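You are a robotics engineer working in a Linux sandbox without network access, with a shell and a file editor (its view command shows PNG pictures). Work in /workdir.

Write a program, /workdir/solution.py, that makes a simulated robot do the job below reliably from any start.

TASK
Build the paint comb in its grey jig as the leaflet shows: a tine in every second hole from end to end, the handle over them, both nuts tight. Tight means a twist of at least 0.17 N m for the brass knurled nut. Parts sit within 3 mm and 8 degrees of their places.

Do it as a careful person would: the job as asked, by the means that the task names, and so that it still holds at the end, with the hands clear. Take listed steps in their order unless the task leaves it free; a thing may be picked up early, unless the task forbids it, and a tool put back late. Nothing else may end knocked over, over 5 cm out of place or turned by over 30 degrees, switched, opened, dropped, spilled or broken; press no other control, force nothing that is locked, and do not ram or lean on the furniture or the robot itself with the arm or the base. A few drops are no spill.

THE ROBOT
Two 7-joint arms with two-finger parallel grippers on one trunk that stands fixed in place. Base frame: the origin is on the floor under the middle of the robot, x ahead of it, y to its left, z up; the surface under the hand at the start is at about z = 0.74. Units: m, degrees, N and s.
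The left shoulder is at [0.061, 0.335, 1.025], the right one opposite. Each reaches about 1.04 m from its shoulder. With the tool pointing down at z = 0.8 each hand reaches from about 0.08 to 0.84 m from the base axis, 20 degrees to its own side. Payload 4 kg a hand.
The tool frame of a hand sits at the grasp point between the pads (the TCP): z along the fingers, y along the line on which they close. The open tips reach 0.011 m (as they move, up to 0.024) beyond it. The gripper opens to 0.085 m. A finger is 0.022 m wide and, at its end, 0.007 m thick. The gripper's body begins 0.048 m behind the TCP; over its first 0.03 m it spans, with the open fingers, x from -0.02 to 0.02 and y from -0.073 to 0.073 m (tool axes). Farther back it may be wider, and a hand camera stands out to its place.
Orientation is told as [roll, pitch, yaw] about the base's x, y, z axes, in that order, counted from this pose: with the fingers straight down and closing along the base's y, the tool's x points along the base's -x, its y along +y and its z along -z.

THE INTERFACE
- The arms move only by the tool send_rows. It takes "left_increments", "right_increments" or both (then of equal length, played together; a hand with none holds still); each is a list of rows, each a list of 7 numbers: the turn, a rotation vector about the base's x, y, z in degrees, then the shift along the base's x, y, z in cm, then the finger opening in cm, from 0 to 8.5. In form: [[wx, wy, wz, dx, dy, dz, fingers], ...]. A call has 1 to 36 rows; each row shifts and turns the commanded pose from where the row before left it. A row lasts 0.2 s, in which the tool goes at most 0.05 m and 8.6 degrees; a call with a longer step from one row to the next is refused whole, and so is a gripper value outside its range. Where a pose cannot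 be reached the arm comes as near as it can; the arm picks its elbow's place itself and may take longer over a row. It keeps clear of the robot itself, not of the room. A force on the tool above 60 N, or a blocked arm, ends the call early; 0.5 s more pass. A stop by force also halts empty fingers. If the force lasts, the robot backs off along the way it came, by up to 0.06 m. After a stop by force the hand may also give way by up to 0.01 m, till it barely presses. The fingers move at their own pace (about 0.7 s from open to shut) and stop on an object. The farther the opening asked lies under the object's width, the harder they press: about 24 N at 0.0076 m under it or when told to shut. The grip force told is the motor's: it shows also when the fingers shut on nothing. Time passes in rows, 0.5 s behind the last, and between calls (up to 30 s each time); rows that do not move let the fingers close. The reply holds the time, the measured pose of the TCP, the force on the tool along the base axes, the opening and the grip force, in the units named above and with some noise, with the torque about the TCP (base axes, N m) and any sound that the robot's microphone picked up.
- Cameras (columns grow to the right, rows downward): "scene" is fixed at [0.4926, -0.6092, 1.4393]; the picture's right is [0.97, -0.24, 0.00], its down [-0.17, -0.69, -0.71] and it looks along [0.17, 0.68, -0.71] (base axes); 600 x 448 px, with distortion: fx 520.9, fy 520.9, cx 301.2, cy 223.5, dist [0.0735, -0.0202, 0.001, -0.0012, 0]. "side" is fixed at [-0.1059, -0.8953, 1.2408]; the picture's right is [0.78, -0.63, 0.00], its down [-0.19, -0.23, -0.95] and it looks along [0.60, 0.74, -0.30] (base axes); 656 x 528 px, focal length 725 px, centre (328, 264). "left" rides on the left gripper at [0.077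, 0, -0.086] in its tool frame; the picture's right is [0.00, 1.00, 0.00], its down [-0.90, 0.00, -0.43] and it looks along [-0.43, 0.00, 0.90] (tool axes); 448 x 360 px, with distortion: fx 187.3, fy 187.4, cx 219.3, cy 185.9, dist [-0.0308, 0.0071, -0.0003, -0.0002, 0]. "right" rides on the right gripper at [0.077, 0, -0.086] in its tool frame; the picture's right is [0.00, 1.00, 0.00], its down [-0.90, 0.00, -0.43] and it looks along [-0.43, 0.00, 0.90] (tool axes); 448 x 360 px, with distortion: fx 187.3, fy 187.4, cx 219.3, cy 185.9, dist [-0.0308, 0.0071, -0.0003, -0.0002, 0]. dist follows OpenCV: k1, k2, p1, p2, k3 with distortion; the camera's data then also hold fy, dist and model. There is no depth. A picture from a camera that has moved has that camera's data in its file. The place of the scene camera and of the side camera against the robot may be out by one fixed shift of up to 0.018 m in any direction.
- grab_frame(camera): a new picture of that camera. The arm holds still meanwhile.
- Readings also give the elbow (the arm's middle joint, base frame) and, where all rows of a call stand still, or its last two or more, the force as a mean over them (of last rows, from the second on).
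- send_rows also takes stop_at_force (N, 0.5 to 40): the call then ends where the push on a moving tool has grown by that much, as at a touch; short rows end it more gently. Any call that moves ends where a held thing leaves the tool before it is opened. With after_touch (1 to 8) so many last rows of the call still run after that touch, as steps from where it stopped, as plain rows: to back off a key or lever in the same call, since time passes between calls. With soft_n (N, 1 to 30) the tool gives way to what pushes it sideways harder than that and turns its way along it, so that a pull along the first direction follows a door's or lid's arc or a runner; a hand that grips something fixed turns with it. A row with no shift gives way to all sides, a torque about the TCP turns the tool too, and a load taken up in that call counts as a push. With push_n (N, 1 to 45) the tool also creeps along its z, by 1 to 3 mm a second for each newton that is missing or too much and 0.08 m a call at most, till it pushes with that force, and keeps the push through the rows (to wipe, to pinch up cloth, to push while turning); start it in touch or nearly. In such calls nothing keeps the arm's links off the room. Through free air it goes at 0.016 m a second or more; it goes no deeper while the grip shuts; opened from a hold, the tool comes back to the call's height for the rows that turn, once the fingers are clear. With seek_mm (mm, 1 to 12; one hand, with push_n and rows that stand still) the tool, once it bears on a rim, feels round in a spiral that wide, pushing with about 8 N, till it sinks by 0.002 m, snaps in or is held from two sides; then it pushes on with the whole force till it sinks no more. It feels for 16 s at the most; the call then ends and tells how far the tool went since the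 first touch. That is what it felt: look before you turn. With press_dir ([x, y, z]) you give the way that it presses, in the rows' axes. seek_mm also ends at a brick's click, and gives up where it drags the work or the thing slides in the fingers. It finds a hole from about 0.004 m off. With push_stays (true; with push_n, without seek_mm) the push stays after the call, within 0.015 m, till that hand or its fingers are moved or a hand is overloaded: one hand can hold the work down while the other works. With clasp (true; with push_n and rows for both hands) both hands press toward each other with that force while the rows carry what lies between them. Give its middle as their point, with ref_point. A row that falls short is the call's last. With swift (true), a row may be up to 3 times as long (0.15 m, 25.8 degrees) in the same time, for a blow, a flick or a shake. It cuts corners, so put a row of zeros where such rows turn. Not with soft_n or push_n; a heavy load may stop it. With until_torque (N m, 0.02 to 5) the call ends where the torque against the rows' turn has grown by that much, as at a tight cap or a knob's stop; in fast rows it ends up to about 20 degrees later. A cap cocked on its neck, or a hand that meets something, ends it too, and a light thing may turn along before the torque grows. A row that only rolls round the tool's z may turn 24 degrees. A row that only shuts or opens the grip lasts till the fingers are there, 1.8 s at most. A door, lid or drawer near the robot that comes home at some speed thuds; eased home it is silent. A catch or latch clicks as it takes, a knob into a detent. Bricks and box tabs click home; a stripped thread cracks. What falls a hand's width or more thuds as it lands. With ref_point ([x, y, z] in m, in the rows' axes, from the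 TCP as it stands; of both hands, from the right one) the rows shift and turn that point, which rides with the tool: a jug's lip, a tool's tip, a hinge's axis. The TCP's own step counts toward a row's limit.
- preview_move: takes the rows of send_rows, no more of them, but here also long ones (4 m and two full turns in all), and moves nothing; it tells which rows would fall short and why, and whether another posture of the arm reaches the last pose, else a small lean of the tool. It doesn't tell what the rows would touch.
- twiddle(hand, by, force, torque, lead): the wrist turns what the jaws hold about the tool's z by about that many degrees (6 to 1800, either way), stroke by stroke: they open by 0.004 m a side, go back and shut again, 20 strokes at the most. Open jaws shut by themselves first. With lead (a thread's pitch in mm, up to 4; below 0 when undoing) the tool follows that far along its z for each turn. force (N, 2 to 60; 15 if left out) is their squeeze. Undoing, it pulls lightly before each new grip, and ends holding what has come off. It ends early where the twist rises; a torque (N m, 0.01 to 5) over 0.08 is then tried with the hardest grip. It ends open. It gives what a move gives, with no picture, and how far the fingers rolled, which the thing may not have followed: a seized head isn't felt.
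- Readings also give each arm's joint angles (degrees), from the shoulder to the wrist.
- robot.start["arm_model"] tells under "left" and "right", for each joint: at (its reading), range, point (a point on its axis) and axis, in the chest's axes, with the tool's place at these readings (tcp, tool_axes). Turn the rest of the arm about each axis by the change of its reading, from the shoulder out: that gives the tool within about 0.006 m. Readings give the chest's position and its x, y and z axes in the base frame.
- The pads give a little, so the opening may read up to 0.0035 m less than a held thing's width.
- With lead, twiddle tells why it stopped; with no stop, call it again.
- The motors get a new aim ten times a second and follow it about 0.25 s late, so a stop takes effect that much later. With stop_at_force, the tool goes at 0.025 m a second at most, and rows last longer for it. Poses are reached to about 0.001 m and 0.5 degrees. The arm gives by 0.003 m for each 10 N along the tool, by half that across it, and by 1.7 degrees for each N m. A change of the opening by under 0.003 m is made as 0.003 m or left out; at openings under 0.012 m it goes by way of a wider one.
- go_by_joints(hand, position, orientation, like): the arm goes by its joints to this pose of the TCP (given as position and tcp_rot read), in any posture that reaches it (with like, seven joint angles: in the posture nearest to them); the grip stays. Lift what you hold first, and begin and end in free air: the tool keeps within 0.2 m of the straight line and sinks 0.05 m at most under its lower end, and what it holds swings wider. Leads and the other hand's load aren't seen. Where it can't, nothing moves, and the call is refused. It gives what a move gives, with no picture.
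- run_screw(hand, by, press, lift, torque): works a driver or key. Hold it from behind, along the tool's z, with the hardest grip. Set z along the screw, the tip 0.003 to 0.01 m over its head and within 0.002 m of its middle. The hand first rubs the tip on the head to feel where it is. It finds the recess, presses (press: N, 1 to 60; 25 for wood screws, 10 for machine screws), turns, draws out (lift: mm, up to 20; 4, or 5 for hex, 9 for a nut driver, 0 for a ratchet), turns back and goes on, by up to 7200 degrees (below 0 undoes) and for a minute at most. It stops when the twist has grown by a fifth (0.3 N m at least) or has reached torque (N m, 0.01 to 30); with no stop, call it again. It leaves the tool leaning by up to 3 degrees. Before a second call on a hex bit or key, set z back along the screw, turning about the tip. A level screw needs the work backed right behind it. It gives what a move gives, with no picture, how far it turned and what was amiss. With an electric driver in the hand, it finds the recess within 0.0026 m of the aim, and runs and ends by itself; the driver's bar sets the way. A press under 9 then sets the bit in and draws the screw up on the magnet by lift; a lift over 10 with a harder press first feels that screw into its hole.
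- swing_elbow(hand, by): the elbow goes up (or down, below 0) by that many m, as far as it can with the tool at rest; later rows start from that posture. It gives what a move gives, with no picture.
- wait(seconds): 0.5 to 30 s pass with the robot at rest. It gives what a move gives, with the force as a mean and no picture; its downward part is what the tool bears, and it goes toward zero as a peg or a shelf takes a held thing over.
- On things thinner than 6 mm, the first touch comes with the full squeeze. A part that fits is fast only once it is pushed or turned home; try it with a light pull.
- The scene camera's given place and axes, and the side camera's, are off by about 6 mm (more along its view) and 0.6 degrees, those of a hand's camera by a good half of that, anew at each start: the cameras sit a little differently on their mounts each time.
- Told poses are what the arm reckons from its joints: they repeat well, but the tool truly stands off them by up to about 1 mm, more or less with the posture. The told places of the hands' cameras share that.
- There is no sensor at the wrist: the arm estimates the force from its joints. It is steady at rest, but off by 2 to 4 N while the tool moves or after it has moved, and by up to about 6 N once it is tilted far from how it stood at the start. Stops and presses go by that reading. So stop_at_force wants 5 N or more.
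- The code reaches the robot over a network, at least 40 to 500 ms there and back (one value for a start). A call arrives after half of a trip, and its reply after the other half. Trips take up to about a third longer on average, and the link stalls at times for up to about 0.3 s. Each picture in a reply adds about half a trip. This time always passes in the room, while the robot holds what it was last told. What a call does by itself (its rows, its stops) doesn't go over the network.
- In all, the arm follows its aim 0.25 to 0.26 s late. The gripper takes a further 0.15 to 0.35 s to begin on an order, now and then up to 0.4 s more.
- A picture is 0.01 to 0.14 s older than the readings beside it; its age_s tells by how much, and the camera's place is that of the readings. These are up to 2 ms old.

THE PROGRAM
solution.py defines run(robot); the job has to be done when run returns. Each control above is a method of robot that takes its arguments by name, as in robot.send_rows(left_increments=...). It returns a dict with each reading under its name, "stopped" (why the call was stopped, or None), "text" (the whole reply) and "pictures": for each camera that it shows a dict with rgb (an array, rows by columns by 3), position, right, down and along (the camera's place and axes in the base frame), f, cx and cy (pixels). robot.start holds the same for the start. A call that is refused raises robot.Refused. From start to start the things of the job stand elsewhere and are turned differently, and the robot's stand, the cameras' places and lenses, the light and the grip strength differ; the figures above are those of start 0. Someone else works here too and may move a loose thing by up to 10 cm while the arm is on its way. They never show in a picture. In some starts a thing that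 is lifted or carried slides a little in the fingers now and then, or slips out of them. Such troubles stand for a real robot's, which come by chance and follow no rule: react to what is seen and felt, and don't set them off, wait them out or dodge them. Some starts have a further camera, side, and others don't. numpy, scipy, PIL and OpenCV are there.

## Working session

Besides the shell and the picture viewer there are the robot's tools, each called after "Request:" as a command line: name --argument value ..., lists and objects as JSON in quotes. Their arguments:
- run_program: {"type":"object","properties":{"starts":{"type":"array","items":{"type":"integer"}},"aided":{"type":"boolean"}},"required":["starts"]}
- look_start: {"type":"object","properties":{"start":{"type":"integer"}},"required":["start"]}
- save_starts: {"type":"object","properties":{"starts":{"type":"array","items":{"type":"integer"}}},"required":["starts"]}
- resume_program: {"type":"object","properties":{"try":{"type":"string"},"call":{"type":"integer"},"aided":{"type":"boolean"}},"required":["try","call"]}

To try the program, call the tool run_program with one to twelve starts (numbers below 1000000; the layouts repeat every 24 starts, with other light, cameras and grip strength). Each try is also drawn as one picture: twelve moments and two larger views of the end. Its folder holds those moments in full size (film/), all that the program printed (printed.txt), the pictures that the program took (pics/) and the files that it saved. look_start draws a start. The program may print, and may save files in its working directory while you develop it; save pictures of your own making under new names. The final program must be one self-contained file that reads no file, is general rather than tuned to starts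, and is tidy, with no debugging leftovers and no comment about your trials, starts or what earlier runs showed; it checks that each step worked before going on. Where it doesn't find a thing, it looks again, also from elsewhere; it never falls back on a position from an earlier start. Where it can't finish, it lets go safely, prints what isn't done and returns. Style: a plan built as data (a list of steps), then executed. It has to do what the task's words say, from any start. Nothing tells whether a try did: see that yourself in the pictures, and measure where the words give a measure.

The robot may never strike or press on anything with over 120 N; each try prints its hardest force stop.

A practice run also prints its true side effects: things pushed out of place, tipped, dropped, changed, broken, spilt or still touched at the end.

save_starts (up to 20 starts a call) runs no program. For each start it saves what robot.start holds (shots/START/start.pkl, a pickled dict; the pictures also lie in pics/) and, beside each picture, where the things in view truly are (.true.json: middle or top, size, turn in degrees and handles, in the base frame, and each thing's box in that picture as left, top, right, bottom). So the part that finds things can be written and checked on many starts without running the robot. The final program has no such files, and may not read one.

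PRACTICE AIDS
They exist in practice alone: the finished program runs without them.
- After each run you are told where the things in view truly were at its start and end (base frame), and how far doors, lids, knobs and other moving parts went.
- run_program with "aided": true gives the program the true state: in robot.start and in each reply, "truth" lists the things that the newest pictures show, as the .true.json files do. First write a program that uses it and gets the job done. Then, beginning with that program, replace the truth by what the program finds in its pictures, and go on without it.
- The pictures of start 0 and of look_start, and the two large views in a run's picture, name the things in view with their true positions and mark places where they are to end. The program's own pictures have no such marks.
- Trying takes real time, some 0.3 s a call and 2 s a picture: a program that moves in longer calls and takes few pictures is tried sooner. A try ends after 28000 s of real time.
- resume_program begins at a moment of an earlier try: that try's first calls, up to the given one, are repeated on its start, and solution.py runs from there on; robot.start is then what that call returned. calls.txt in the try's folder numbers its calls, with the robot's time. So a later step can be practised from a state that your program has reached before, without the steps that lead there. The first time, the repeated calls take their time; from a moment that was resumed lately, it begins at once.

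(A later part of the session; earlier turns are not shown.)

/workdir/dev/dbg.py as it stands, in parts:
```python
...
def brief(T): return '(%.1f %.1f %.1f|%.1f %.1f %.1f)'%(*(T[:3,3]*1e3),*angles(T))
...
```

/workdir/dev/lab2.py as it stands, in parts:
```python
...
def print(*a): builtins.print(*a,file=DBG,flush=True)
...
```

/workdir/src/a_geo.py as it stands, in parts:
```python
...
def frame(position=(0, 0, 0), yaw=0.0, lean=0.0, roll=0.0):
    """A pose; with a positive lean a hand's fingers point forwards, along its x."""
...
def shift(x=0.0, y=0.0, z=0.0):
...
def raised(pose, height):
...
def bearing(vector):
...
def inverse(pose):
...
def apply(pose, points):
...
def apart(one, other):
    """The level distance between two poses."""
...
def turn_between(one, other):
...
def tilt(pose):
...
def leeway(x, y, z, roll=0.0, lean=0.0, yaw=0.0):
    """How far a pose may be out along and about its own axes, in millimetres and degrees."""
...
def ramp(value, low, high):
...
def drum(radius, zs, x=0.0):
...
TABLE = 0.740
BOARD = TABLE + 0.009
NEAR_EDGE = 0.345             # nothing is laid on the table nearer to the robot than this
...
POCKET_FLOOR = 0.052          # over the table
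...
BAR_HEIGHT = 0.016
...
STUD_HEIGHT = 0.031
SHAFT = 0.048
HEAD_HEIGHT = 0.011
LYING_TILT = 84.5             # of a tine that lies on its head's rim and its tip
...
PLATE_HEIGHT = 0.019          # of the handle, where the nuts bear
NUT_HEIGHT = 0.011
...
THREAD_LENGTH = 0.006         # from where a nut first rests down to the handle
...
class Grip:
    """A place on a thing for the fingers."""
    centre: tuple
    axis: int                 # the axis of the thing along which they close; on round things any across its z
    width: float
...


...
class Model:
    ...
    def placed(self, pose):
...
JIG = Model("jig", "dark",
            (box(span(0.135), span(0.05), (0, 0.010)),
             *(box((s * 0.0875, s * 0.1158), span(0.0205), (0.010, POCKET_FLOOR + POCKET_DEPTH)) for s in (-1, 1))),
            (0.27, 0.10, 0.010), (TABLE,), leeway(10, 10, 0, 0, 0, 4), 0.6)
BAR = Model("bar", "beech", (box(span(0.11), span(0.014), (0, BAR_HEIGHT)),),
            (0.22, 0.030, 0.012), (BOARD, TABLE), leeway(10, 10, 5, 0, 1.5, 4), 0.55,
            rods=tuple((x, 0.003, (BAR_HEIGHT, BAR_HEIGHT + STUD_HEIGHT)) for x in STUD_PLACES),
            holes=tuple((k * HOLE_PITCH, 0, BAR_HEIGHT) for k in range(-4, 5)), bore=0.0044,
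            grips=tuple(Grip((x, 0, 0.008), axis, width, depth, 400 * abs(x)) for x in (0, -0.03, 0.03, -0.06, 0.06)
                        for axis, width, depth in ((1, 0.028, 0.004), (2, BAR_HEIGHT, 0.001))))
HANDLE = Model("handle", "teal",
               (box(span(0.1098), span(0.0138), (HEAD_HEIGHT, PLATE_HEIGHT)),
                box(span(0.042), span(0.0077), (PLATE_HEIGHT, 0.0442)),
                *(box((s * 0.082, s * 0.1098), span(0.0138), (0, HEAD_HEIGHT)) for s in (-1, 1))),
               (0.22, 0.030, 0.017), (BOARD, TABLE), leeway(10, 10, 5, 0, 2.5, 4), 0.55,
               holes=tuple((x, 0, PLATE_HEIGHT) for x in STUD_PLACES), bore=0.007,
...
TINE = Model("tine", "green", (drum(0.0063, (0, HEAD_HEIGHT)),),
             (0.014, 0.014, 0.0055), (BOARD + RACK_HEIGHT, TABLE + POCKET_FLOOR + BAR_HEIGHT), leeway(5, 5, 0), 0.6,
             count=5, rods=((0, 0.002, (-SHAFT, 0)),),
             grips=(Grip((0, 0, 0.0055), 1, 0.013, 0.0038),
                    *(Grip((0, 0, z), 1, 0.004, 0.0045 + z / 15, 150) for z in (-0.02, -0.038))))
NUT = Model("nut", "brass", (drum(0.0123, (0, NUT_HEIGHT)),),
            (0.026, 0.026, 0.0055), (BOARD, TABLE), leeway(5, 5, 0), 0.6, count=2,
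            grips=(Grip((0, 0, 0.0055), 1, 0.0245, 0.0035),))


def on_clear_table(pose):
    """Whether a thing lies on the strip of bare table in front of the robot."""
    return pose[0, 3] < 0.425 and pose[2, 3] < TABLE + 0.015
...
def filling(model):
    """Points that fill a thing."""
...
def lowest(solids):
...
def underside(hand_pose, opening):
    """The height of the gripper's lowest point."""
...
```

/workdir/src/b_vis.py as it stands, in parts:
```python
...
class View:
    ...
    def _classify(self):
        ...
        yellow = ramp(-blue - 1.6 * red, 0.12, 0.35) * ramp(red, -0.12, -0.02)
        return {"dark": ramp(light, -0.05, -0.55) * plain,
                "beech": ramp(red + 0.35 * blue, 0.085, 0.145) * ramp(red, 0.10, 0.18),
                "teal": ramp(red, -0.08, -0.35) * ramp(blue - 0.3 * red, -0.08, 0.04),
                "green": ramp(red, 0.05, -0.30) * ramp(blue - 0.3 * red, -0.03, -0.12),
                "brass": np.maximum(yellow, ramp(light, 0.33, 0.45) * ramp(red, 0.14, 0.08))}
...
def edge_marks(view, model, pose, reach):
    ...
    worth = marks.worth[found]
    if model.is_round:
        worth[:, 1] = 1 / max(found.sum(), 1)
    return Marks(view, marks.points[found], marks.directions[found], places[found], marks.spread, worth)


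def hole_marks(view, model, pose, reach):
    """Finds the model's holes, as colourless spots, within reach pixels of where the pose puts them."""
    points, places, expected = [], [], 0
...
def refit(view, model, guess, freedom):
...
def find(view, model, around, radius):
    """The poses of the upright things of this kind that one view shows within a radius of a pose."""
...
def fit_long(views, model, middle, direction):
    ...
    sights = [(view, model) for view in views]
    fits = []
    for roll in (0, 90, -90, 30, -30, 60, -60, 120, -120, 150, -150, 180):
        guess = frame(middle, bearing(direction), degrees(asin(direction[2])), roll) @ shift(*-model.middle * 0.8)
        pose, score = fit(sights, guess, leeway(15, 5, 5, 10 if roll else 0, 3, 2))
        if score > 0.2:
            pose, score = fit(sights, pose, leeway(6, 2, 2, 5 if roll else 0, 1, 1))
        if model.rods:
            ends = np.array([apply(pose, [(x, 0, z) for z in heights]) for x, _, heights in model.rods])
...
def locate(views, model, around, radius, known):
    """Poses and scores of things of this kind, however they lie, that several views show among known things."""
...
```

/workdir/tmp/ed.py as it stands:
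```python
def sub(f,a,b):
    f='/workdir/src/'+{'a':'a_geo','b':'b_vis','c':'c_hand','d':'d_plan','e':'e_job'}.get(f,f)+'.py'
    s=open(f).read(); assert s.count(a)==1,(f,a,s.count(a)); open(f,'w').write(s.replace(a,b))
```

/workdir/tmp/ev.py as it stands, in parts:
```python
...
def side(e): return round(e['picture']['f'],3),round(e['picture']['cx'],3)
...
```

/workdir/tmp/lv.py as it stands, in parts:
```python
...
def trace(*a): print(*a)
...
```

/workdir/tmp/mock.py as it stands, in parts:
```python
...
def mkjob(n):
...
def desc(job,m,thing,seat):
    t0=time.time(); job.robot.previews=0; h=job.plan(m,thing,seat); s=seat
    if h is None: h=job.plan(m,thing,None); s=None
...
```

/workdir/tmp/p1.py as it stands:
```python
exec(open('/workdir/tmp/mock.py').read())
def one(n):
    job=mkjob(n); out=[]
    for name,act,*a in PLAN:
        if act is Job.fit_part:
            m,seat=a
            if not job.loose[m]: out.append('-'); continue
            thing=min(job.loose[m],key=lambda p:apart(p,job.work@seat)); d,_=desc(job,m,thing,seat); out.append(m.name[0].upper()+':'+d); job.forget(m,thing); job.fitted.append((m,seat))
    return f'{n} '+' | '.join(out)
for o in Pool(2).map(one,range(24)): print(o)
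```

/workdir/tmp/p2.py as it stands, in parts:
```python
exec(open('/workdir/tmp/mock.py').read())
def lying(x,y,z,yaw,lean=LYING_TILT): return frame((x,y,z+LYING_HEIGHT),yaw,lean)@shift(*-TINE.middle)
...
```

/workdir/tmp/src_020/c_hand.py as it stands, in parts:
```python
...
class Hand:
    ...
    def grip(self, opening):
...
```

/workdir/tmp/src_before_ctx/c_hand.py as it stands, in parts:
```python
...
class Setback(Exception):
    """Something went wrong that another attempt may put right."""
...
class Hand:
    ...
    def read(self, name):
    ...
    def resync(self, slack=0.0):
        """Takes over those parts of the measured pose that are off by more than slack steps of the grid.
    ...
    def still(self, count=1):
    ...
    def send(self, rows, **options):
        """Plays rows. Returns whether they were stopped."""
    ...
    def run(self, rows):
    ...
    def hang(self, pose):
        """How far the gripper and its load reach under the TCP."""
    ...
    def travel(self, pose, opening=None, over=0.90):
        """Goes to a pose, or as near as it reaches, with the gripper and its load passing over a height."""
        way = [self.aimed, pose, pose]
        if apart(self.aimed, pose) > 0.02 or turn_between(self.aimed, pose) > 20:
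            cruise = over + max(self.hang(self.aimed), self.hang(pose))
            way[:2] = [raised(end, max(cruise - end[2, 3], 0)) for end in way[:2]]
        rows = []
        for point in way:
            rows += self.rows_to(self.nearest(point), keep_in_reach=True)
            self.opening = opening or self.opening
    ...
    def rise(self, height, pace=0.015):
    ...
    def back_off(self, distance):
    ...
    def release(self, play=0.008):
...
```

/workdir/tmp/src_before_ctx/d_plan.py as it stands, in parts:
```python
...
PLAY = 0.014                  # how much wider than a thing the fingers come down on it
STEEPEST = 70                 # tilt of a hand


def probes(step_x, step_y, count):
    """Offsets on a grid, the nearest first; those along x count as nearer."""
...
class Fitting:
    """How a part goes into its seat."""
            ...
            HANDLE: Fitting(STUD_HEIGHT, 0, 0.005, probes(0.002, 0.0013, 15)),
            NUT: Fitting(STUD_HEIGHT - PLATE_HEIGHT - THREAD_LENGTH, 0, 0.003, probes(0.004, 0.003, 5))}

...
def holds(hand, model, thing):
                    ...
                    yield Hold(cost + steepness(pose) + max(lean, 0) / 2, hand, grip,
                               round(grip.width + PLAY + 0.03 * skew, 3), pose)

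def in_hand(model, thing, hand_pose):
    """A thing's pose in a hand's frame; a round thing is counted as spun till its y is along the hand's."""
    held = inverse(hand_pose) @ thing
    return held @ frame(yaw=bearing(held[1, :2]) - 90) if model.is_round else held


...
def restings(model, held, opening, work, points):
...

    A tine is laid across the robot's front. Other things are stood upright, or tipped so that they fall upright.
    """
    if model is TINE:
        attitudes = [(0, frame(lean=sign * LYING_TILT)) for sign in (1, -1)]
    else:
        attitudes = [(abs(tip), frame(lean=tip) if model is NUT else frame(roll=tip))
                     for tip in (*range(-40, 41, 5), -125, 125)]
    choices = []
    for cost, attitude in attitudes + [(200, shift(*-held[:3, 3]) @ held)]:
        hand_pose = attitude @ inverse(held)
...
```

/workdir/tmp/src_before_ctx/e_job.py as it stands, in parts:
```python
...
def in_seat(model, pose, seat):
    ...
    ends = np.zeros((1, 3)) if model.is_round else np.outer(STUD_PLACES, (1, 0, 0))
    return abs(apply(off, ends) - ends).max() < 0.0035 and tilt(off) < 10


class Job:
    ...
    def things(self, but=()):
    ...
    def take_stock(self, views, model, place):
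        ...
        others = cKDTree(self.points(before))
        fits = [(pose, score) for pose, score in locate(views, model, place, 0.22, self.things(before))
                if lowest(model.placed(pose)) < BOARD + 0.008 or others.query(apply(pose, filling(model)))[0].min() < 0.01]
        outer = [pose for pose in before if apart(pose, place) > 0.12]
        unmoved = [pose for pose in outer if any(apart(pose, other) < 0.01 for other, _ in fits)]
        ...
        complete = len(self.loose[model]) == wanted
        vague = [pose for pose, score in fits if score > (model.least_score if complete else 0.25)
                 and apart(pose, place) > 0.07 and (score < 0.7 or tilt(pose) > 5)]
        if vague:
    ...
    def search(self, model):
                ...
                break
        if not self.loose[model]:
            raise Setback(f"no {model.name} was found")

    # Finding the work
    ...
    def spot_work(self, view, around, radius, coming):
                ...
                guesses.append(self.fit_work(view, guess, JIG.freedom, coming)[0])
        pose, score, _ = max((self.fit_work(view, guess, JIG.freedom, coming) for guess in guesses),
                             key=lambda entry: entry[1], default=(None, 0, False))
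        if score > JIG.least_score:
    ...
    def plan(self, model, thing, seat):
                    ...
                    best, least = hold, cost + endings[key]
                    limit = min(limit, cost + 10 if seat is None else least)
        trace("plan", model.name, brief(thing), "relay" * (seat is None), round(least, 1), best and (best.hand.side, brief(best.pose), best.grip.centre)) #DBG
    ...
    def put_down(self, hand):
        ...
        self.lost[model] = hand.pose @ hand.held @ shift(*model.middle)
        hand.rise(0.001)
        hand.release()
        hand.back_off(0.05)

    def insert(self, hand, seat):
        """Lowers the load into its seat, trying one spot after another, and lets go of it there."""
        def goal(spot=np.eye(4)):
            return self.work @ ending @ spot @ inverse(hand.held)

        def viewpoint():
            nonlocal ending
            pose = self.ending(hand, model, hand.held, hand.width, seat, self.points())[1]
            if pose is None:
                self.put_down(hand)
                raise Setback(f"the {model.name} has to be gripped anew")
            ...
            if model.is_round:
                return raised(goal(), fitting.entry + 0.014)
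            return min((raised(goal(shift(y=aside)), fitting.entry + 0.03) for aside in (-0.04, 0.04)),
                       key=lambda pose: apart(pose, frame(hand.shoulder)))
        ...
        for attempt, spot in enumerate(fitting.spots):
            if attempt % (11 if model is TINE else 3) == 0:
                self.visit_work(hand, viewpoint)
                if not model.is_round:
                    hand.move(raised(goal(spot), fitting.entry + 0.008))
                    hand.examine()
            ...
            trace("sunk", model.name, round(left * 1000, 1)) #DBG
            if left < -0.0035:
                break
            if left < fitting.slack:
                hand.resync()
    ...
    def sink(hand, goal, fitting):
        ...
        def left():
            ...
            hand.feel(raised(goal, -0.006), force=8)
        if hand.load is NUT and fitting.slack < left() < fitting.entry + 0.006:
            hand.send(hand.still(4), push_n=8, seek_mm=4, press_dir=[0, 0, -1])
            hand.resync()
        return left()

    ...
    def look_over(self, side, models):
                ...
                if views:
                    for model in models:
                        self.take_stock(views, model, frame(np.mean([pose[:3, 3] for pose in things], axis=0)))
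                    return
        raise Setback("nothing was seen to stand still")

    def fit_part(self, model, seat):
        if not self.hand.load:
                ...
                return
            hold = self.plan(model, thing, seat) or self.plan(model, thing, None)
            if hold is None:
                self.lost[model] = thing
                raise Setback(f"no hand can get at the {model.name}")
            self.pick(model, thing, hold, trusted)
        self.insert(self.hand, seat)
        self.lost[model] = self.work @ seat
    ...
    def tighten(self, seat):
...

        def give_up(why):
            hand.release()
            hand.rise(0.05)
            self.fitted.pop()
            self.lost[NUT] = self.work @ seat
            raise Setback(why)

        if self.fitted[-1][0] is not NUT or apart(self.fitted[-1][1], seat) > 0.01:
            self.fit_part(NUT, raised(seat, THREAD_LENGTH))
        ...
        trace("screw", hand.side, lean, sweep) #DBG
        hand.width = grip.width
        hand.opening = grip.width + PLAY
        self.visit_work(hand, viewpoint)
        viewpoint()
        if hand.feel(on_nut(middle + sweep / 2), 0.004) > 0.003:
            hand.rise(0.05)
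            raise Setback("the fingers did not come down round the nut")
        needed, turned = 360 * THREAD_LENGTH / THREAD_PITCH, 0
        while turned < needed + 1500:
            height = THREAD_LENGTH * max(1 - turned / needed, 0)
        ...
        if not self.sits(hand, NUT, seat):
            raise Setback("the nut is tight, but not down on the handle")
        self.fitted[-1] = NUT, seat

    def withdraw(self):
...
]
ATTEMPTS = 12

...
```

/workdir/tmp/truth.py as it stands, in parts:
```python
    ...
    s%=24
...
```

View /workdir/tmp/a.png

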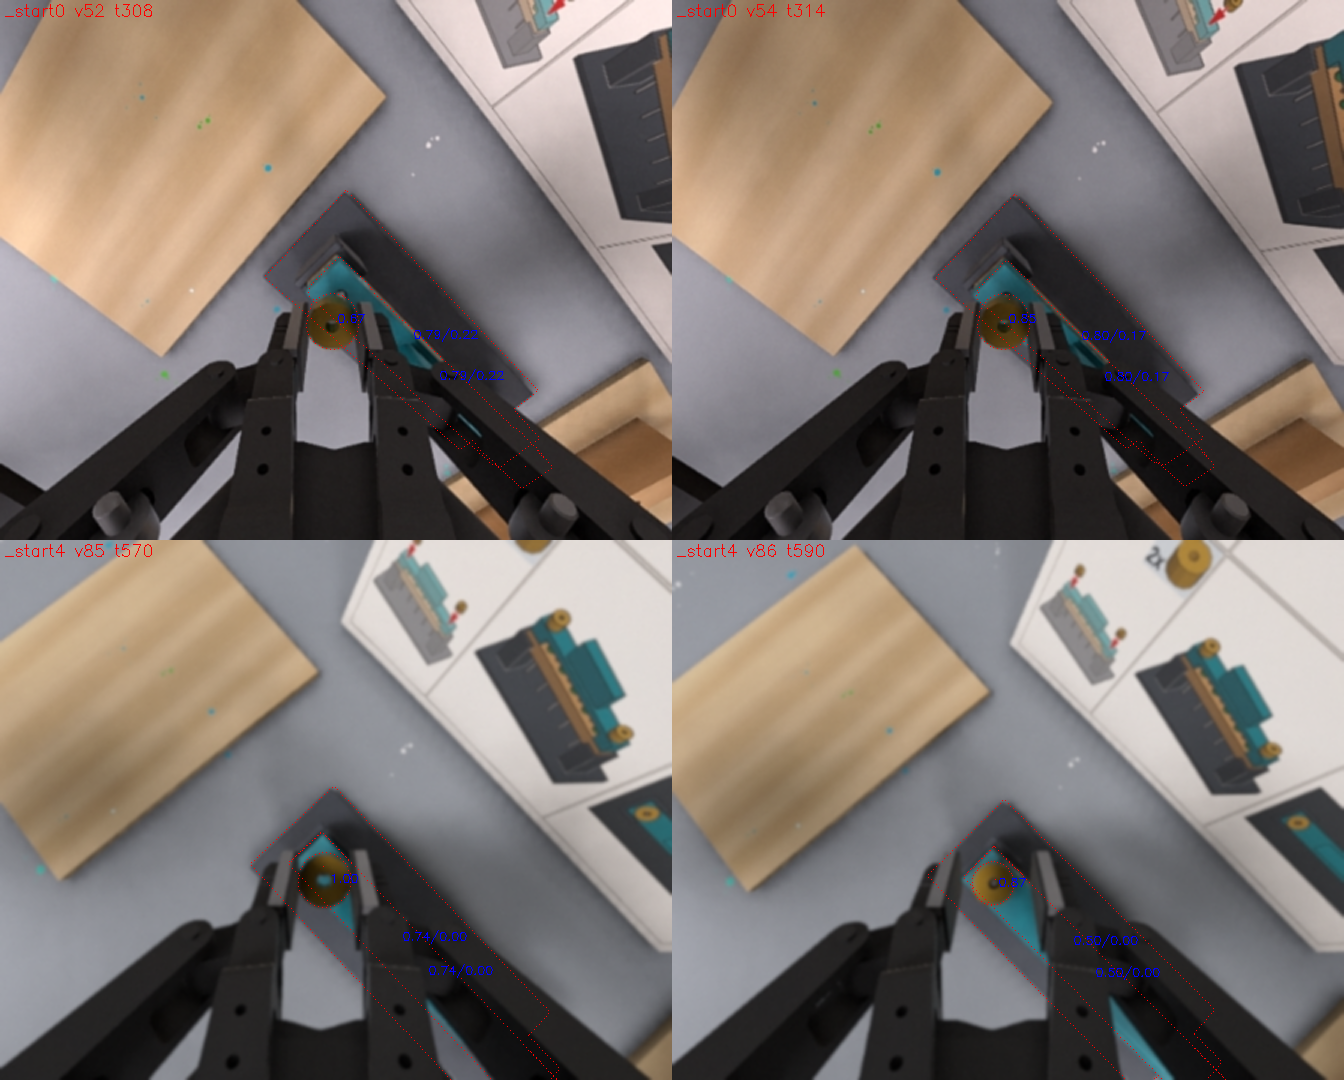

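```bash
cd /workdir; python - <<'E'
exec(open('tmp/ed.py').read())
# models
sub('a','''             grips=(Grip((0, 0, 0.0055), 1, 0.013, 0.0038),
                    *(Grip((0, 0, z), 1, 0.004, 0.0045 + z / 15, 150) for z in (-0.02, -0.038))))''',
'''             grips=(Grip((0, 0, 0.0055), 1, 0.013, 0.0038), Grip((0, 0, -0.0185), 2, SHAFT + HEAD_HEIGHT, 0.0032, 170)))''')
sub('a','''            grips=(Grip((0, 0, 0.0055), 1, 0.0245, 0.0035),))
''','''            grips=(Grip((0, 0, 0.0055), 1, 0.0245, 0.0035),))
STUD = Model("stud", "not teal", (drum(0.003, (0, STUD_HEIGHT - PLATE_HEIGHT)),),
             (0.006, 0.006, 0.012), (), leeway(2.5, 2.5, 0), 0.5)
OTHER_FACE = frame((0, 0, NUT_HEIGHT), roll=180)
''')
sub('a','''    axis: int                 # the axis of the thing along which they close; on round things any across its z''',
'''    axis: int                 # the axis of the thing along which they close; on round things 1 is any across its z''')
sub('b','''        return {"dark": ramp(light, -0.05, -0.55) * plain,
                "beech": ramp(red + 0.35 * blue, 0.085, 0.145) * ramp(red, 0.10, 0.18),
                "teal": ramp(red, -0.08, -0.35) * ramp(blue - 0.3 * red, -0.08, 0.04),
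''','''        teal = ramp(red, -0.08, -0.35) * ramp(blue - 0.3 * red, -0.08, 0.04)
        return {"dark": ramp(light, -0.05, -0.55) * plain,
                "beech": ramp(red + 0.35 * blue, 0.085, 0.145) * ramp(red, 0.10, 0.18),
                "teal": teal,
                "not teal": 1 - teal,
''')
# hand
sub('c','''        if apart(self.aimed, pose) > 0.02 or turn_between(self.aimed, pose) > 20:
            cruise = over + max(self.hang(self.aimed), self.hang(pose))
            way[:2] = [raised(end, max(cruise - end[2, 3], 0)) for end in way[:2]]
''','''        if apart(self.aimed, pose) > 0.02 or turn_between(self.aimed, pose) > 20:
            if not self.load and underside(self.aimed, self.opening) < TABLE + POCKET_FLOOR:
                self.back_off(0.06)         # the fingers may be under something
            cruise = over + max(self.hang(self.aimed), self.hang(pose))
            way[:2] = [raised(end, max(cruise - end[2, 3], 0)) for end in (self.aimed, pose)]
''')
# planner
sub('d','''            NUT: Fitting(STUD_HEIGHT - PLATE_HEIGHT - THREAD_LENGTH, 0, 0.003, probes(0.004, 0.003, 5))}''',
'''            NUT: Fitting(STUD_HEIGHT - PLATE_HEIGHT - THREAD_LENGTH, 0, 0.003, probes(0.0018, 0.0018, 21))}''')
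sub('d','''        if model.is_round:
            lines = [frame(yaw=bearing(thing[:2, 2]) + turn)[:3, 1] for turn in range(0, 360, 15)]
        else:
            lines = [sign * thing[:3, grip.axis] for sign in (1, -1)]
        for line in lines:
            skew = abs(line @ thing[:3, 2]) * model.is_round
''','''        across = model.is_round and grip.axis == 1
        if across:
            lines = [frame(yaw=bearing(thing[:2, 2]) + turn)[:3, 1] for turn in range(0, 360, 15)]
        elif model.is_round:
            lines = [frame(yaw=bearing(thing[:2, 2]) + turn)[:3, 1] for turn in (90, 270) if abs(thing[2, 2]) < 0.4]
        else:
            lines = [sign * thing[:3, grip.axis] for sign in (1, -1)]
        for line in lines:
            skew = abs(line @ thing[:3, 2]) * across
''')
sub('d','''round(grip.width + PLAY + 0.03 * skew, 3), pose)''','''round(grip.width + PLAY + (0.03 * skew if abs(lean) < 30 else 0), 3), pose)''')
sub('d','''    """A thing's pose in a hand's frame; a round thing is counted as spun till its y is along the hand's."""
    held = inverse(hand_pose) @ thing
    return held @ frame(yaw=bearing(held[1, :2]) - 90) if model.is_round else held
''','''    """A thing's pose in a hand's frame; a round thing is counted as spun till its y or x is along the hand's y or z."""
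    held = inverse(hand_pose) @ thing
    spin = bearing(held[1, :2]) - 90 if abs(held[1, 2]) < 0.1 else bearing(held[2, :2])
    return held @ frame(yaw=spin) if model.is_round else held
''')
sub('d','''    A tine is laid across the robot's front. Other things are stood upright, or tipped so that they fall upright.
    """
    if model is TINE:
        attitudes = [(0, frame(lean=sign * LYING_TILT)) for sign in (1, -1)]
    else:
        attitudes = [(abs(tip), frame(lean=tip) if model is NUT else frame(roll=tip))
                     for tip in (*range(-40, 41, 5), -125, 125)]
    choices = []
    for cost, attitude in attitudes + [(200, shift(*-held[:3, 3]) @ held)]:''',
'''    A tine is laid across the robot's front. Other things are stood upright, or tipped so that they fall upright;
    one that is upside down is first turned onto its side.
    """
    if model is TINE:
        attitudes = [(0, frame(lean=sign * LYING_TILT)) for sign in (1, -1)]
    elif model is NUT:
        attitudes = [(abs(tip), frame(lean=tip)) for tip in (*range(-30, 31, 5), -95, 95)]
    else:
        attitudes = [(abs(tip), frame(roll=tip)) for tip in (*range(-40, 41, 5), -125, 125)]
    choices = []
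    for cost, attitude in attitudes + [(UNTURNED, shift(*-held[:3, 3]) @ held)]:''')
sub('d','''STEEPEST = 70                 # tilt of a hand
''','''STEEPEST = 70                 # tilt of a hand
UNTURNED = 200                # the cost of laying a thing down as it hangs
''')
# job
sub('e','''    return abs(apply(off, ends) - ends).max() < 0.0035 and tilt(off) < 10
''','''    aside = 0.006 if model is NUT else 0.0035
    return np.all(abs(apply(off, ends) - ends) < (aside, aside, 0.0035)) and tilt(off) < 10
''')
sub('e','''        fits = [(pose, score) for pose, score in locate(views, model, place, 0.22, self.things(before))
                if lowest(model.placed(pose)) < BOARD + 0.008 or others.query(apply(pose, filling(model)))[0].min() < 0.01]
''','''        fits = []
        for pose, score in locate(views, model, place, 0.22, self.things(before)):
            if model is NUT and apart(pose, place) < 0.03 and pose[:3, 2] @ place[:3, 2] < 0:
                pose = pose @ OTHER_FACE    # its faces look alike, so it is taken to lie as it was let go
            if lowest(model.placed(pose)) < BOARD + 0.008 or others.query(apply(pose, filling(model)))[0].min() < 0.01:
                fits.append((pose, score - 0.08 * sum(apart(pose, missed) < 0.03 for missed in self.failed)))
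''')
sub('e','''(model.least_score if complete else 0.25)
                 and apart(pose, place) > 0.07 and (score < 0.7 or tilt(pose) > 5)]''','''(model.least_score if complete else 0.35)
                 and apart(pose, place) > 0.07 and (score < 0.75 or tilt(pose) > 5)]''')
sub('e','''        if not self.loose[model]:
            raise Setback(f"no {model.name} was found")''','''        if not self.loose[model]:
            self.failed.clear()
            raise Setback(f"no {model.name} was found")''')
sub('e','''        pose, score, _ = max((self.fit_work(view, guess, JIG.freedom, coming) for guess in guesses),
''','''        pose, score, _ = max((self.fit_work(view, guess, JIG.freedom, coming) for guess in guesses if guess[0, 3] > NEAR_EDGE),
''')
sub('e','''limit = min(limit, cost + 10 if seat is None else least)''','''limit = min(limit, cost + 10 if seat is None and endings[key] < UNTURNED else least)''')
sub('e','''        hand.rise(0.001)
        hand.release()
        hand.back_off(0.05)

''','''        hand.rise(0.001)
        hand.release()
        hand.back_off(0.05)

    def sight_stud(self, view, seat):
        """Sets the work right by the stud that a nut is to go on."""
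        guess = raised(self.work @ seat, -THREAD_LENGTH)
        stud, score = refit(view, STUD, guess, STUD.freedom)
        trace("stud", brief(stud), round(score, 2), brief(inverse(guess) @ stud)) #DBG
        view.items.append((STUD, stud, "%.2f" % score)) #DBG
        if score > STUD.least_score:
            self.work = shift(*(stud - guess)[:3, 3]) @ self.work

''')
sub('e','''                return raised(goal(), fitting.entry + 0.014)
''','''                return raised(goal(shift(0.022 if model is NUT else 0)), fitting.entry + 0.014)
''')
sub('e','''            if attempt % (11 if model is TINE else 3) == 0:
                self.visit_work(hand, viewpoint)
                if not model.is_round:
''','''            if attempt % (len(fitting.spots) // 3 if model.is_round else 3) == 0:
                view = self.visit_work(hand, viewpoint)
                if model is NUT:
                    self.sight_stud(view, seat)
                    hand.travel(raised(goal(spot), fitting.entry + 0.014), over=0)
                if not model.is_round:
''')
sub('e','''            if left < -0.0035:
                break
''','''            if left < -0.0045:
                if model is NUT:            # its thread takes from one face only
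                    hand.held = hand.held @ OTHER_FACE
                break
''')
sub('e','''        if hand.load is NUT and fitting.slack < left() < fitting.entry + 0.006:
            hand.send(hand.still(4), push_n=8, seek_mm=4, press_dir=[0, 0, -1])
            hand.resync()
''','')
sub('e','''                    for model in models:
                        self.take_stock(views, model, frame(np.mean([pose[:3, 3] for pose in things], axis=0)))
''','''                    for model in models:
                        if not self.take_stock(views, model, frame(np.mean([pose[:3, 3] for pose in things], axis=0))):
                            for pose in find(view, model, lookout, 0.45):
                                if all(apart(pose, other) > 0.03 for other in self.loose[model]):
                                    self.lost.setdefault(model, pose)
''')
sub('e','''            hold = self.plan(model, thing, seat) or self.plan(model, thing, None)
            if hold is None:
                self.lost[model] = thing
                raise Setback(f"no hand can get at the {model.name}")
            self.pick(model, thing, hold, trusted)
''','''            lies_true = not model.is_round or tilt(thing) < 1 or model is TINE and on_clear_table(thing)
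            direct = self.plan(model, thing, seat) if lies_true else None
            hold = direct or self.plan(model, thing, None)
            if hold is None:
                self.lost[model] = thing
                raise Setback(f"no hand can get at the {model.name}")
            self.pick(model, thing, hold, trusted)
            if not direct:
                self.put_down(hold.hand)
                raise Setback(f"the {model.name} was laid down for a better grip")
''')
sub('e','''        def give_up(why):
            hand.release()
            hand.rise(0.05)
            self.fitted.pop()
            self.lost[NUT] = self.work @ seat
            raise Setback(why)

''','')
sub('e','''                hand.width = grip.width
                give_up("the nut is not on its stud")
''','''                hand.opening = grip.width + PLAY
                hand.run(hand.still())
                hand.rise(0.05)
                if self.fitted[-1][1] is not seat:
                    self.lost[NUT] = self.work @ self.fitted.pop()[1]
                raise Setback("the fingers did not shut on the nut")
            self.fitted[-1] = NUT, seat
''')
sub('e','''            raise Setback("the nut is tight, but not down on the handle")
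        self.fitted[-1] = NUT, seat
''','''            raise Setback("the nut is tight, but not down on the handle")
''')
sub('e','''        hand.width = grip.width
        hand.opening = grip.width + PLAY
        self.visit_work''','''        hand.opening = grip.width + PLAY
        self.visit_work''')
sub('e','ATTEMPTS = 12','ATTEMPTS = 20')
E
python build.py dev; (time python tmp/p1.py) 2>&1 | tail -30 | cut -c1-220
```

```text
1743 lines
0 B:l 18/0/0>-63/0/0 | T:r 0/-10/0>36/-10/0 | T:r -1/-5/0>-6/-5/0 | T:r 2/0/0>-4/0/0 | T:r -3/0/0>-1/0/0 | T:r 3/0/0>45/0/0 | H:l 20/0/0>-63/0/0 | N:r 51/-10/0>4/-10/0 | N:r -21/0/0>2/0/0
1 B:l -21/0/0>-73/0/0 | T:l 5/-10/0>-79/-10/0 | T:l 3/-20/0>-1/-20/0 | T:l 7/-5/0>1/-5/0 | T:r 11/-15/0>-6/-15/0 | T:l 10/0/0>-52/0/0 | H:l -18/0/0>-73/0/0 | N:l -43/-15/0>-6/-15/0 | N:l -17/-10/0>-5/-10/0
2 B:l -16/0/0>-73/0/0 | T:l 7/-15/0>-64/-15/0 | T:l 9/-10/0>-1/-10/0 | T:r -1/-20/0>6/-20/0 | T:l 11/0/0>4/0/0 | T:r 0/-15/0>41/-15/0 | H:l -34/0/0>-73/0/0 | N:r -10/-30/0>1/-30/0 | N:r 3/-10/0>-2/-10/0
3 B:l -10/0/0>34/0/0 | T:r -4/0/0>-14/0/0 | T:r -2/0/0>1/0/0 | T:r -1/0/0>3/0/0 | T:r 0/-5/0>4/-5/0 | T:l -13/0/0>16/0/0 | H:l 29/0/0>34/0/0 | N:l -48/0/0>-5/0/0 | N:r 48/-15/0>6/-15/0
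4 B:l[-0.03  0.    0.01] 5/-5/0>-13/-3/-50 REST(430.4 95.7 750.9|135.0 0.0 40.0) p3 | T:l 7/-30/0>-76/-30/0 | T:l 9/-20/0>1/-20/0 | T:r 2/-20/0>-3/-20/0 | T:l -2/-10/0>7/-10/0 | T:r 4/-15/0>31/-15/0 | H:l -55/-10/0>-70/-
5 B:l -9/0/0>9/0/0 | T:l 10/0/0>-3/0/0 | T:l 7/-5/0>-4/-5/0 | T:r -5/-10/0>-2/-10/0 | T:r -4/-10/0>0/-10/0 | T:r -2/-15/0>-13/-15/0 | H:l -22/0/0>9/0/0 | N:l -29/-20/0>-3/-20/0 | N:l 28/-15/0>-6/-15/0
6 B:l -28/0/0>56/0/0 | T:r -4/0/0>-4/0/0 | T:r -2/0/0>-4/0/0 | T:r -1/-5/0>-3/-5/0 | T:r 0/-10/0>-3/-10/0 | T:l -13/0/0>36/0/0 | H:l -8/0/0>56/0/0 | N:l -34/0/0>4/0/0 | N:r 6/-20/0>-3/-20/0
7 B:l -2/0/0>-70/0/0 | T:l -6/-15/0>-61/-15/0 | T:l 7/-25/0>1/-25/0 | T:l 10/-10/0>4/-10/0 | T:r 2/-15/0>0/-15/0 | T:r 3/-15/0>31/-15/0 | H:l -43/-10/0>-70/-10/0 | N:r 33/-30/0>6/-30/0 | N:r 36/-10/0>2/-10/0
8 B:l -13/0/0>36/0/0 | T:l 6/0/0>25/0/0 | T:l 3/-10/0>-6/-10/0 | T:l 2/-20/0>6/-20/0 | T:l 0/-25/0>4/-25/0 | T:l 8/-5/0>18/-5/0 | H:l -45/0/0>36/0/0 | N:l -4/-5/0>-2/-5/0 | N:r 14/-35/0>0/-35/0
9 B:l -14/0/0>-82/0/0 | T:l -1/-5/0>76/-5/0 | T:l 0/0/0>4/0/0 | T:l -3/-10/0>-7/-10/0 | T:l -4/-20/0>-4/-20/0 | T:l 3/0/0>-60/0/0 | H:l -13/0/0>-82/0/0 | N:l -9/0/0>0/0/0 | N:l 2/-15/0>1/-15/0
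10 B:l -76/0/0>26/0/0 | T:l 6/0/0>14/0/0 | T:r 6/-5/0>-1/-5/0 | T:r -6/-10/0>0/-10/0 | T:r -5/-15/0>0/-15/0 | T:l 9/-10/0>23/-10/0 | H:l 78/0/0>26/0/0 | N:r 57/0/0>-4/0/0 | N:l 27/-10/0>-6/-10/0
11 B:l -2/0/0>-69/0/0 | T:l 7/-25/0>-60/-25/0 | T:r 15/-15/0>-7/-15/0 | T:r 16/-15/0>-5/-15/0 | T:r 14/-10/0>-2/-10/0 | T:l -14/-5/0>-48/-5/0 | H:l -11/0/0>-69/0/0 | N:l -10/-15/0>-2/-15/0 | N:r 78/-5/0>1/-5/0
12 B:l 28/0/0>-67/0/0 | T:l 10/-10/0>-74/-10/0 | T:l 13/-5/0>4/-5/0 | T:r -1/-5/0>-7/-5/0 | T:r -6/0/0>-5/0/0 | T:r 0/0/0>42/0/0 | H:l 67/0/0>-67/0/0 | N:l -49/0/0>-1/0/0 | N:r 70/0/0>-1/0/0
13 B:l 10/0/0>-63/0/0 | T:r 1/-10/0>36/-10/0 | T:r 0/-5/0>-6/-5/0 | T:r 2/0/0>-4/0/0 | T:r -2/0/0>-1/0/0 | T:r 3/0/0>45/0/0 | H:l -23/0/0>-63/0/0 | N:r 66/-10/0>4/-10/0 | N:r -20/0/0>2/0/0
14 B:l -6/0/0>-73/0/0 | T:l 6/-15/0>-64/-15/0 | T:l 9/-5/0>-1/-5/0 | T:l 5/-20/0>1/-20/0 | T:l 11/0/0>4/0/0 | T:r 0/-15/0>41/-15/0 | H:l 13/0/0>-73/0/0 | N:l 17/0/0>-6/0/0 | N:r 4/-10/0>-2/-10/0
15 B:l -44/0/0>-73/0/0 | T:l 19/-10/0>-79/-10/0 | T:l 2/-15/0>-1/-15/0 | T:l 22/-5/0>1/-5/0 | T:r 10/-15/0>-6/-15/0 | T:l -19/0/0>-52/0/0 | H:l 3/0/0>-73/0/0 | N:l 7/-25/0>-6/-25/0 | N:l 12/-10/0>-5/-10/0
16 B:l 7/0/0>-71/0/0 | T:l -19/-10/0>-78/-10/0 | T:r 13/-15/0>2/-15/0 | T:l -17/-5/0>3/-5/0 | T:r 14/-5/0>6/-5/0 | T:l -14/0/0>-50/0/0 | H:l -13/0/0>-71/0/0 | N:l -44/-5/0>-5/-5/0 | N:r 48/0/0>-4/0/0
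17 B:l -23/0/0>-81/0/0 | T:l 18/-5/0>76/-5/0 | T:l 5/0/0>5/0/0 | T:l 16/-10/0>-6/-10/0 | T:l 8/0/0>-3/0/0 | T:r 7/-15/0>17/-15/0 | H:l -29/0/0>-81/0/0 | N:l 11/-5/0>0/-5/0 | N:r -1/-10/0>4/-10/0
18 B:l -8/0/0>-65/0/0 | T:l 10/-20/0>-55/-20/0 | T:r 2/-10/0>-4/-10/0 | T:r 0/-10/0>-1/-10/0 | T:r 3/-5/0>0/-5/0 | T:r -1/0/0>47/0/0 | H:l 22/0/0>-65/0/0 | N:r 80/-15/0>7/-15/0 | N:r 8/0/0>4/0/0
19 B:l 11/0/0>-76/0/0 | T:l 4/0/0>-68/0/0 | T:l 7/0/0>-4/0/0 | T:l 2/-10/0>-1/-10/0 | T:l 9/0/0>1/0/0 | T:r 7/-10/0>35/-10/0 | H:l -79/0/0>-76/0/0 | N:l -60/0/0>4/0/0 | N:l 27/0/0>6/0/0
20 B:l 14/0/0>-77/0/0 | T:l 19/-10/0>-84/-10/0 | T:l 2/-15/0>-5/-15/0 | T:l 21/-5/0>-2/-5/0 | T:r 10/-20/0>5/-20/0 | T:l -20/0/0>-56/0/0 | H:l 2/0/0>-77/0/0 | N:l 7/-25/0>3/-25/0 | N:l 12/-10/0>5/-10/0
21 B:l -6/0/0>-71/0/0 | T:l 6/-5/0>-63/-5/0 | T:l 9/0/0>0/0/0 | T:l 4/-10/0>3/-10/0 | T:l 12/0/0>6/0/0 | T:r -5/-5/0>53/-5/0 | H:l 45/0/0>-71/0/0 | N:l -53/0/0>-5/0/0 | N:r 43/0/0>-4/0/0
22 B:l -19/0/0>0/0/0 | T:l 6/0/0>0/0/0 | T:l 3/0/0>0/0/0 | T:l 1/-5/0>0/-5/0 | T:l 0/-15/0>0/-15/0 | T:l -1/-20/0>0/-20/0 | H:l 43/0/0>0/0/0 | N:l 24/-5/0>0/-5/0 | N:l 20/-20/0>0/-20/0
23 B:l 1/0/0>-74/0/0 | T:l 5/-25/0>-65/-25/0 | T:l 7/-15/0>-2/-15/0 | T:r 0/-25/0>-6/-25/0 | T:l 9/-10/0>3/-10/0 | T:r 0/-20/0>28/-20/0 | H:l 56/0/0>-74/0/0 | N:l 27/-25/0>-7/-25/0 | N:r -23/-15/0>0/-15/0

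real	0m5.900s
user	0m10.605s
sys	0m0.115s
```

```bash
cd /workdir; python - <<'E'
exec(open('tmp/ed.py').read())
sub('e','''                    self.sight_stud(view, seat)
                    hand.travel(raised(goal(spot), fitting.entry + 0.014), over=0)
                if not model.is_round:
''','''                    self.sight_stud(view, seat)
                elif not model.is_round:
''')
s=open('tmp/mock.py').read()
s=s.replace("h=job.plan(m,thing,seat); s=seat","h=job.plan(m,thing,seat) if not m.is_round or tilt(thing)<1 or m is TINE and on_clear_table(thing) else None; s=seat")
open('tmp/mock.py','w').write(s)
E
time python tmp/p2.py 0 200 > tmp/p2.out; grep -c . tmp/p2.out; grep -c NONE tmp/p2.out; grep -c '0.018' tmp/p2.out; grep NONE tmp/p2.out | cut -c1-200; grep '0.018' tmp/p2.out | head -12 | cut -c1-220; grep -oE ' [0-9.]+s' tmp/p2.out | sort -k1 -n | tail -3
cat > tmp/p3.py <<'E'
exec(open('/workdir/tmp/mock.py').read())
def one(n):
    job=mkjob(n); job.loose[BAR]=[]; job.loose[TINE]=[]; job.loose[HANDLE]=[]; job.fitted=[(BAR,shift()),(HANDLE,shift(z=BAR_HEIGHT))]
    seat=nut_seat(-.094,.006); T=frame((.40,job.work[1,3],TABLE),20)@OTHER_FACE; s=str(n)
    for k in range(4):
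        job.loose[NUT]=[T]; d,rest=desc(job,NUT,T,seat); s+=' || '+d
        if rest is None: break
        mid=apply(rest,NUT.middle); t=tilt(rest)
        T=frame((*mid[:2],TABLE),0) if t<60 else frame((*mid[:2],TABLE+.012),bearing(-rest[:3,2]),90)@shift(*-NUT.middle) if t<120 else rest
    return s
for o in Pool(2).map(one,range(0,24,3)): print(o)
E
python tmp/p3.py
```

```text
200
52
0
1 L1 (0.68,0.16) head>-170 | w(-15,3) -80 | NONE
3 L3 (0.57,0.05) head>-139 | w(-54,14) -146 | NONE
7 L7 (0.74,0.04) head>-99 | w(64,17) -9 | NONE
9 L9 (0.70,0.22) head>130 | w(35,25) -140 | NONE
13 L13 (0.65,-0.01) head>-86 | w(57,19) 4 | NONE
14 L14 (0.74,0.21) head>130 | w(-56,61) -140 | NONE
17 L17 (0.64,0.23) head>-174 | w(18,14) -84 | NONE
21 L21 (0.64,0.13) head>-148 | w(17,13) -58 | NONE
33 L9 (0.70,0.24) head>-88 | w(11,24) 2 | NONE
35 L11 (0.70,0.11) head>161 | w(-7,26) -109 | NONE
43 L19 (0.60,0.27) head>122 | w(-73,-29) -148 | NONE
45 L21 (0.64,0.15) head>112 | w(5,16) -158 | NONE
53 L5 (0.61,0.09) head>115 | w(-63,10) 129 | NONE
55 L7 (0.71,0.04) head>-97 | w(59,-17) -7 | NONE
57 L9 (0.70,0.26) head>-57 | w(-5,20) 33 | NONE
61 L13 (0.66,0.06) head>179 | w(-11,30) -91 | NONE
69 L21 (0.65,0.15) head>85 | w(4,22) 175 | NONE
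70 L22 (0.75,0.10) head>167 | w(90,-53) -178 | NONE
71 L23 (0.74,0.15) head>49 | w(4,16) 139 | NONE
74 L2 (0.73,0.14) head>61 | w(8,53) 151 | NONE
75 L3 (0.57,0.05) head>66 | w(-55,10) 59 | NONE
79 L7 (0.75,0.17) head>-167 | w(-69,25) -77 | NONE
81 L9 (0.70,0.30) head>40 | w(-46,25) 130 | NONE
85 L13 (0.65,-0.01) head>-97 | w(61,18) -7 | NONE
88 L16 (0.68,0.07) head>68 | w(81,57) 158 | NONE
89 L17 (0.64,0.21) head>-173 | w(43,14) -83 | NONE
90 L18 (0.68,-0.02) head>-29 | w(73,6) 61 | NONE
91 L19 (0.65,0.13) head>-75 | w(66,19) 15 | NONE
93 L21 (0.64,0.16) head>-168 | w(-10,16) -78 | NONE
95 L23 (0.71,0.08) head>-43 | w(66,-16) 47 | NONE
96 L0 (0.68,0.04) head>-147 | w(13,55) -57 | NONE
99 L3 (0.64,0.05) head>-77 | w(18,4) -84 | NONE
109 L13 (0.64,-0.00) head>-61 | w(55,15) 29 | NONE
119 L23 (0.75,0.11) head>-128 | w(37,19) -38 | NONE
129 L9 (0.70,0.29) head>141 | w(-43,24) -129 | NONE
134 L14 (0.69,0.15) head>101 | w(2,13) -169 | NONE
135 L15 (0.70,0.19) head>175 | w(-35,24) -95 | NONE
143 L23 (0.75,0.12) head>-41 | w(33,23) 49 | NONE
145 L1 (0.70,0.19) head>-105 | w(-37,22) -15 | NONE
151 L7 (0.72,0.04) head>-10 | w(65,-4) 80 | NONE
157 L13 (0.62,-0.01) head>-110 | w(58,-6) -20 | NONE
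159 L15 (0.67,0.14) head>-76 | w(12,-8) 14 | NONE
162 L18 (0.72,0.16) head>113 | w(-107,43) -157 | NONE
165 L21 (0.64,0.14) head>159 | w(12,16) -111 | NONE
179 L11 (0.71,0.03) head>-134 | w(70,28) -44 | NONE
180 L12 (0.64,0.03) head>-105 | w(67,16) -15 | NONE
183 L15 (0.69,0.09) head>-151 | w(64,11) -61 | NONE
187 L19 (0.63,0.26) head>-164 | w(-56,-0) -74 | NONE
189 L21 (0.61,0.22) head>-37 | w(-71,-15) 53 | NONE
193 L1 (0.69,0.19) head>-133 | w(-40,12) -43 | NONE
195 L3 (0.56,0.05) head>-72 | w(-67,17) -79 | NONE
197 L5 (0.72,0.07) head>26 | w(46,18) 40 | NONE
0 || l -15/-45/0>-4/40/0 REST(403.9 46.1 754.0|-45.0 -85.0 180.0) p22 || l -4/-15/0>-4/45/0 REST(401.9 48.1 746.4|135.0 -30.0 0.0) p1 || l 25/0/0>3/0/0
3 || l -14/-45/0>-47/40/0 REST(400.0 38.5 754.0|-90.0 -85.0 180.0) p22 || l -49/-15/0>-47/45/0 REST(400.0 41.2 746.4|90.0 -30.0 0.0) p2 || l 25/0/0>-5/0/0
6 || l -18/-45/0>-50/40/0 REST(400.0 71.5 754.0|-90.0 -85.0 180.0) p21 || l -52/-15/0>-50/45/0 REST(400.0 74.2 746.4|90.0 -30.0 0.0) p2 || l 22/0/0>4/0/0
9 || l 19/-40/0>13/45/0 REST(405.5 250.0 754.9|-0.0 -85.0 180.0) p22 || l 14/-15/0>13/45/0 REST(402.8 250.0 746.4|180.0 -30.0 0.0) p1 || l 0/0/0>0/0/0
12 || l -20/-45/0>-9/40/0 REST(403.9 96.1 754.0|-45.0 -85.0 180.0) p21 || l -10/-15/0>-9/45/0 REST(401.9 98.1 746.4|135.0 -30.0 0.0) p1 || l 19/0/0>-1/0/0
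15 || l -26/-40/0>-15/45/0 REST(403.9 146.1 754.9|-45.0 -85.0 180.0) p18 || l -16/-15/0>-15/45/0 REST(401.9 148.1 746.4|135.0 -30.0 0.0) p1 || l 13/0/0>-6/0/0
18 || l -15/-45/0>-4/40/0 REST(403.9 46.1 754.0|-45.0 -85.0 180.0) p22 || l -4/-15/0>-4/45/0 REST(401.9 48.1 746.4|135.0 -30.0 0.0) p1 || l 25/0/0>2/0/0
21 || l -26/-40/0>-15/45/0 REST(403.9 146.1 754.9|-45.0 -85.0 180.0) p18 || l -16/-15/0>-15/45/0 REST(401.9 148.1 746.4|135.0 -30.0 0.0) p1 || l 13/0/0>-5/0/0
real	0m21.269s
user	0m41.059s
sys	0m0.161s
```

```bash
cd /workdir; for r in 022_start2 022_start5 022_start9 022_start12 022_start18 022_start21; do echo -n "$r: "; awk '/DROP tine/{d=1} /TRUE tine/{if(d){print; d=0}}' runs/$r/debug.txt | sed -E 's/.*tilt ([0-9]+) [0-9]+ w \(([-0-9]+)\.[0-9] ([-0-9]+)\.[0-9] ([-0-9]+)\.[0-9]\|([-0-9]+).*/(\2,\3,\4 t\1)/' | tr '\n' ' '; echo; done; grep -h "slipped" runs/0{18,19,20,21}*/debug.txt | grep -c tine; grep -h "slipped" runs/0{18,19,20,21}*/debug.txt | wc -l; ls -d runs/0{18,19,20,21}* | wc -l; cat tmp/sl.py | head -30
```

```text
022_start2: (53,-33,-36 t71) (72,-122,-45 t84) (33,-68,-45 t106) (89,-68,-45 t84) 
022_start5: (-51,1,-32 t84) (-40,10,-32 t84) 
022_start9: (255,51,12 t0) (-123,-124,-45 t84) (255,100,12 t0) (-341,-83,-41 t0) (254,-50,12 t0) 
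022_start12: (255,98,12 t0) (164,131,-45 t84) (252,-101,12 t0) (252,-101,12 t0) 
022_start18: (234,-5,12 t0) (-14,-2,23 t84) (231,-56,12 t0) (233,93,12 t0) (230,-106,12 t0) (231,-106,12 t0) 
022_start21: (240,54,12 t0) (240,53,12 t0) (240,101,12 t0) (-30,94,-45 t84) (-18,-229,-45 t84) (-46,-64,-45 t84) 
2
11
26
import glob,re,sys,os
for f in sorted(glob.glob('/workdir/runs/'+(sys.argv[1] if len(sys.argv)>1 else '0*')+'/debug.txt')):
    t0=None; L=open(f).read().splitlines(); out=[]; carry=0
    for i,l in enumerate(L):
        m=re.match(r'\s*([\d.]+) #\d+\s+([lr]) (\d+) \((.*?)\|.* w ([\d.]+) ([\d.]+) ',l)
        if not m: continue
        t=float(m.group(1)); g=float(m.group(6))
        if 'left the' in l and t0: out.append('%s %.1fs w%s (%s)'%(m.group(2),t-t0,w0,m.group(4))); t0=None
        elif g>10 and t0 is None and m.group(3)=='1': t0=t; w0=m.group(5)
        elif g<2 and m.group(3)=='1': t0=None
    if out: print(f.split('/')[-2],' | '.join(out))
```

```bash
cd /workdir; grep -nE "plan tine.*-0\.0(2|38)\)" runs/022*/debug.txt | cut -c1-220 | head; echo; grep -E "TRUE tine|plan tine" runs/022_start5/debug.txt | head -14 | cut -c1-200
```

```text
runs/022_start21/debug.txt:1797:2273.5 #1249 plan tine (563.7 202.8 746.3|100.0 84.5 0.0) relay 310.0 (left, (550.8 244.6 766.7|145.0 -40.0 0.0), (0, 0, -0.038))
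runs/022_start5/debug.txt:158: 176.6 #93 plan tine (617.9 72.4 758.9|-88.0 80.0 0.0) relay 182.5 (right, (619.2 36.2 776.6|-88.0 -10.0 0.0), (0, 0, -0.038))

  98.1 #50 TRUE tine err [ 1. -1.  1.] tilt 0 0 w (-47.0 -186.3 12.5|13.5 0.0 0.0)
  98.1 #50 plan tine (579.0 -105.6 799.0|0.0 0.0 0.0)  1.8 (left, (579.0 -105.6 825.5|150.0 0.0 0.0), (0, 0, 0.0055))
 130.3 #68 TRUE tine err [ 1. -1.  1.] tilt 0 0 w (1.7 -174.8 12.5|13.5 0.0 0.0)
 130.3 #68 plan tine (628.8 -105.8 799.0|0.0 0.0 0.0)  6.9 (left, (627.2 -104.8 826.4|150.0 -5.0 0.0), (0, 0, 0.0055))
 176.6 #93 TRUE tine err [-0. -1. -0.] tilt 84 80 w (-51.8 1.2 -32.1|-74.5 80.0 0.0)
 176.6 #93 plan tine (617.9 72.4 758.9|-88.0 80.0 0.0)  inf None
 176.6 #93 plan tine (617.9 72.4 758.9|-88.0 80.0 0.0) relay 182.5 (right, (619.2 36.2 776.6|-88.0 -10.0 0.0), (0, 0, -0.038))
 220.9 #114 TRUE tine err [ 0. -2. -2.] tilt 85 84 w (-38.5 2.6 -36.2|-88.0 84.5 0.0)
 220.9 #114 plan tine (629.9 70.7 755.3|-101.5 84.5 0.0)  inf None
 227.2 #119 plan tine (629.9 70.7 755.3|-101.5 84.5 0.0) relay 164.8 (left, (637.5 89.2 772.4|63.5 -65.0 0.0), (0, 0, 0.0055))
 281.3 #146 TRUE tine err [-1. -2.  2.] tilt 84 86 w (-40.7 10.6 -32.3|-104.0 86.0 0.0)
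 281.3 #151 plan tine (628.2 79.6 759.3|-117.5 86.0 0.0)  73.3 (left, (637.5 97.4 776.3|62.5 -65.0 0.0), (0, 0, 0.0055))
 519.9 #268 TRUE tine err [ 0. -1.  2.] tilt 94 98 w (-50.2 -68.8 -39.9|101.5 82.0 180.0)
 519.9 #268 plan tine (602.8 4.0 752.9|88.0 82.0 180.0)  inf None
```

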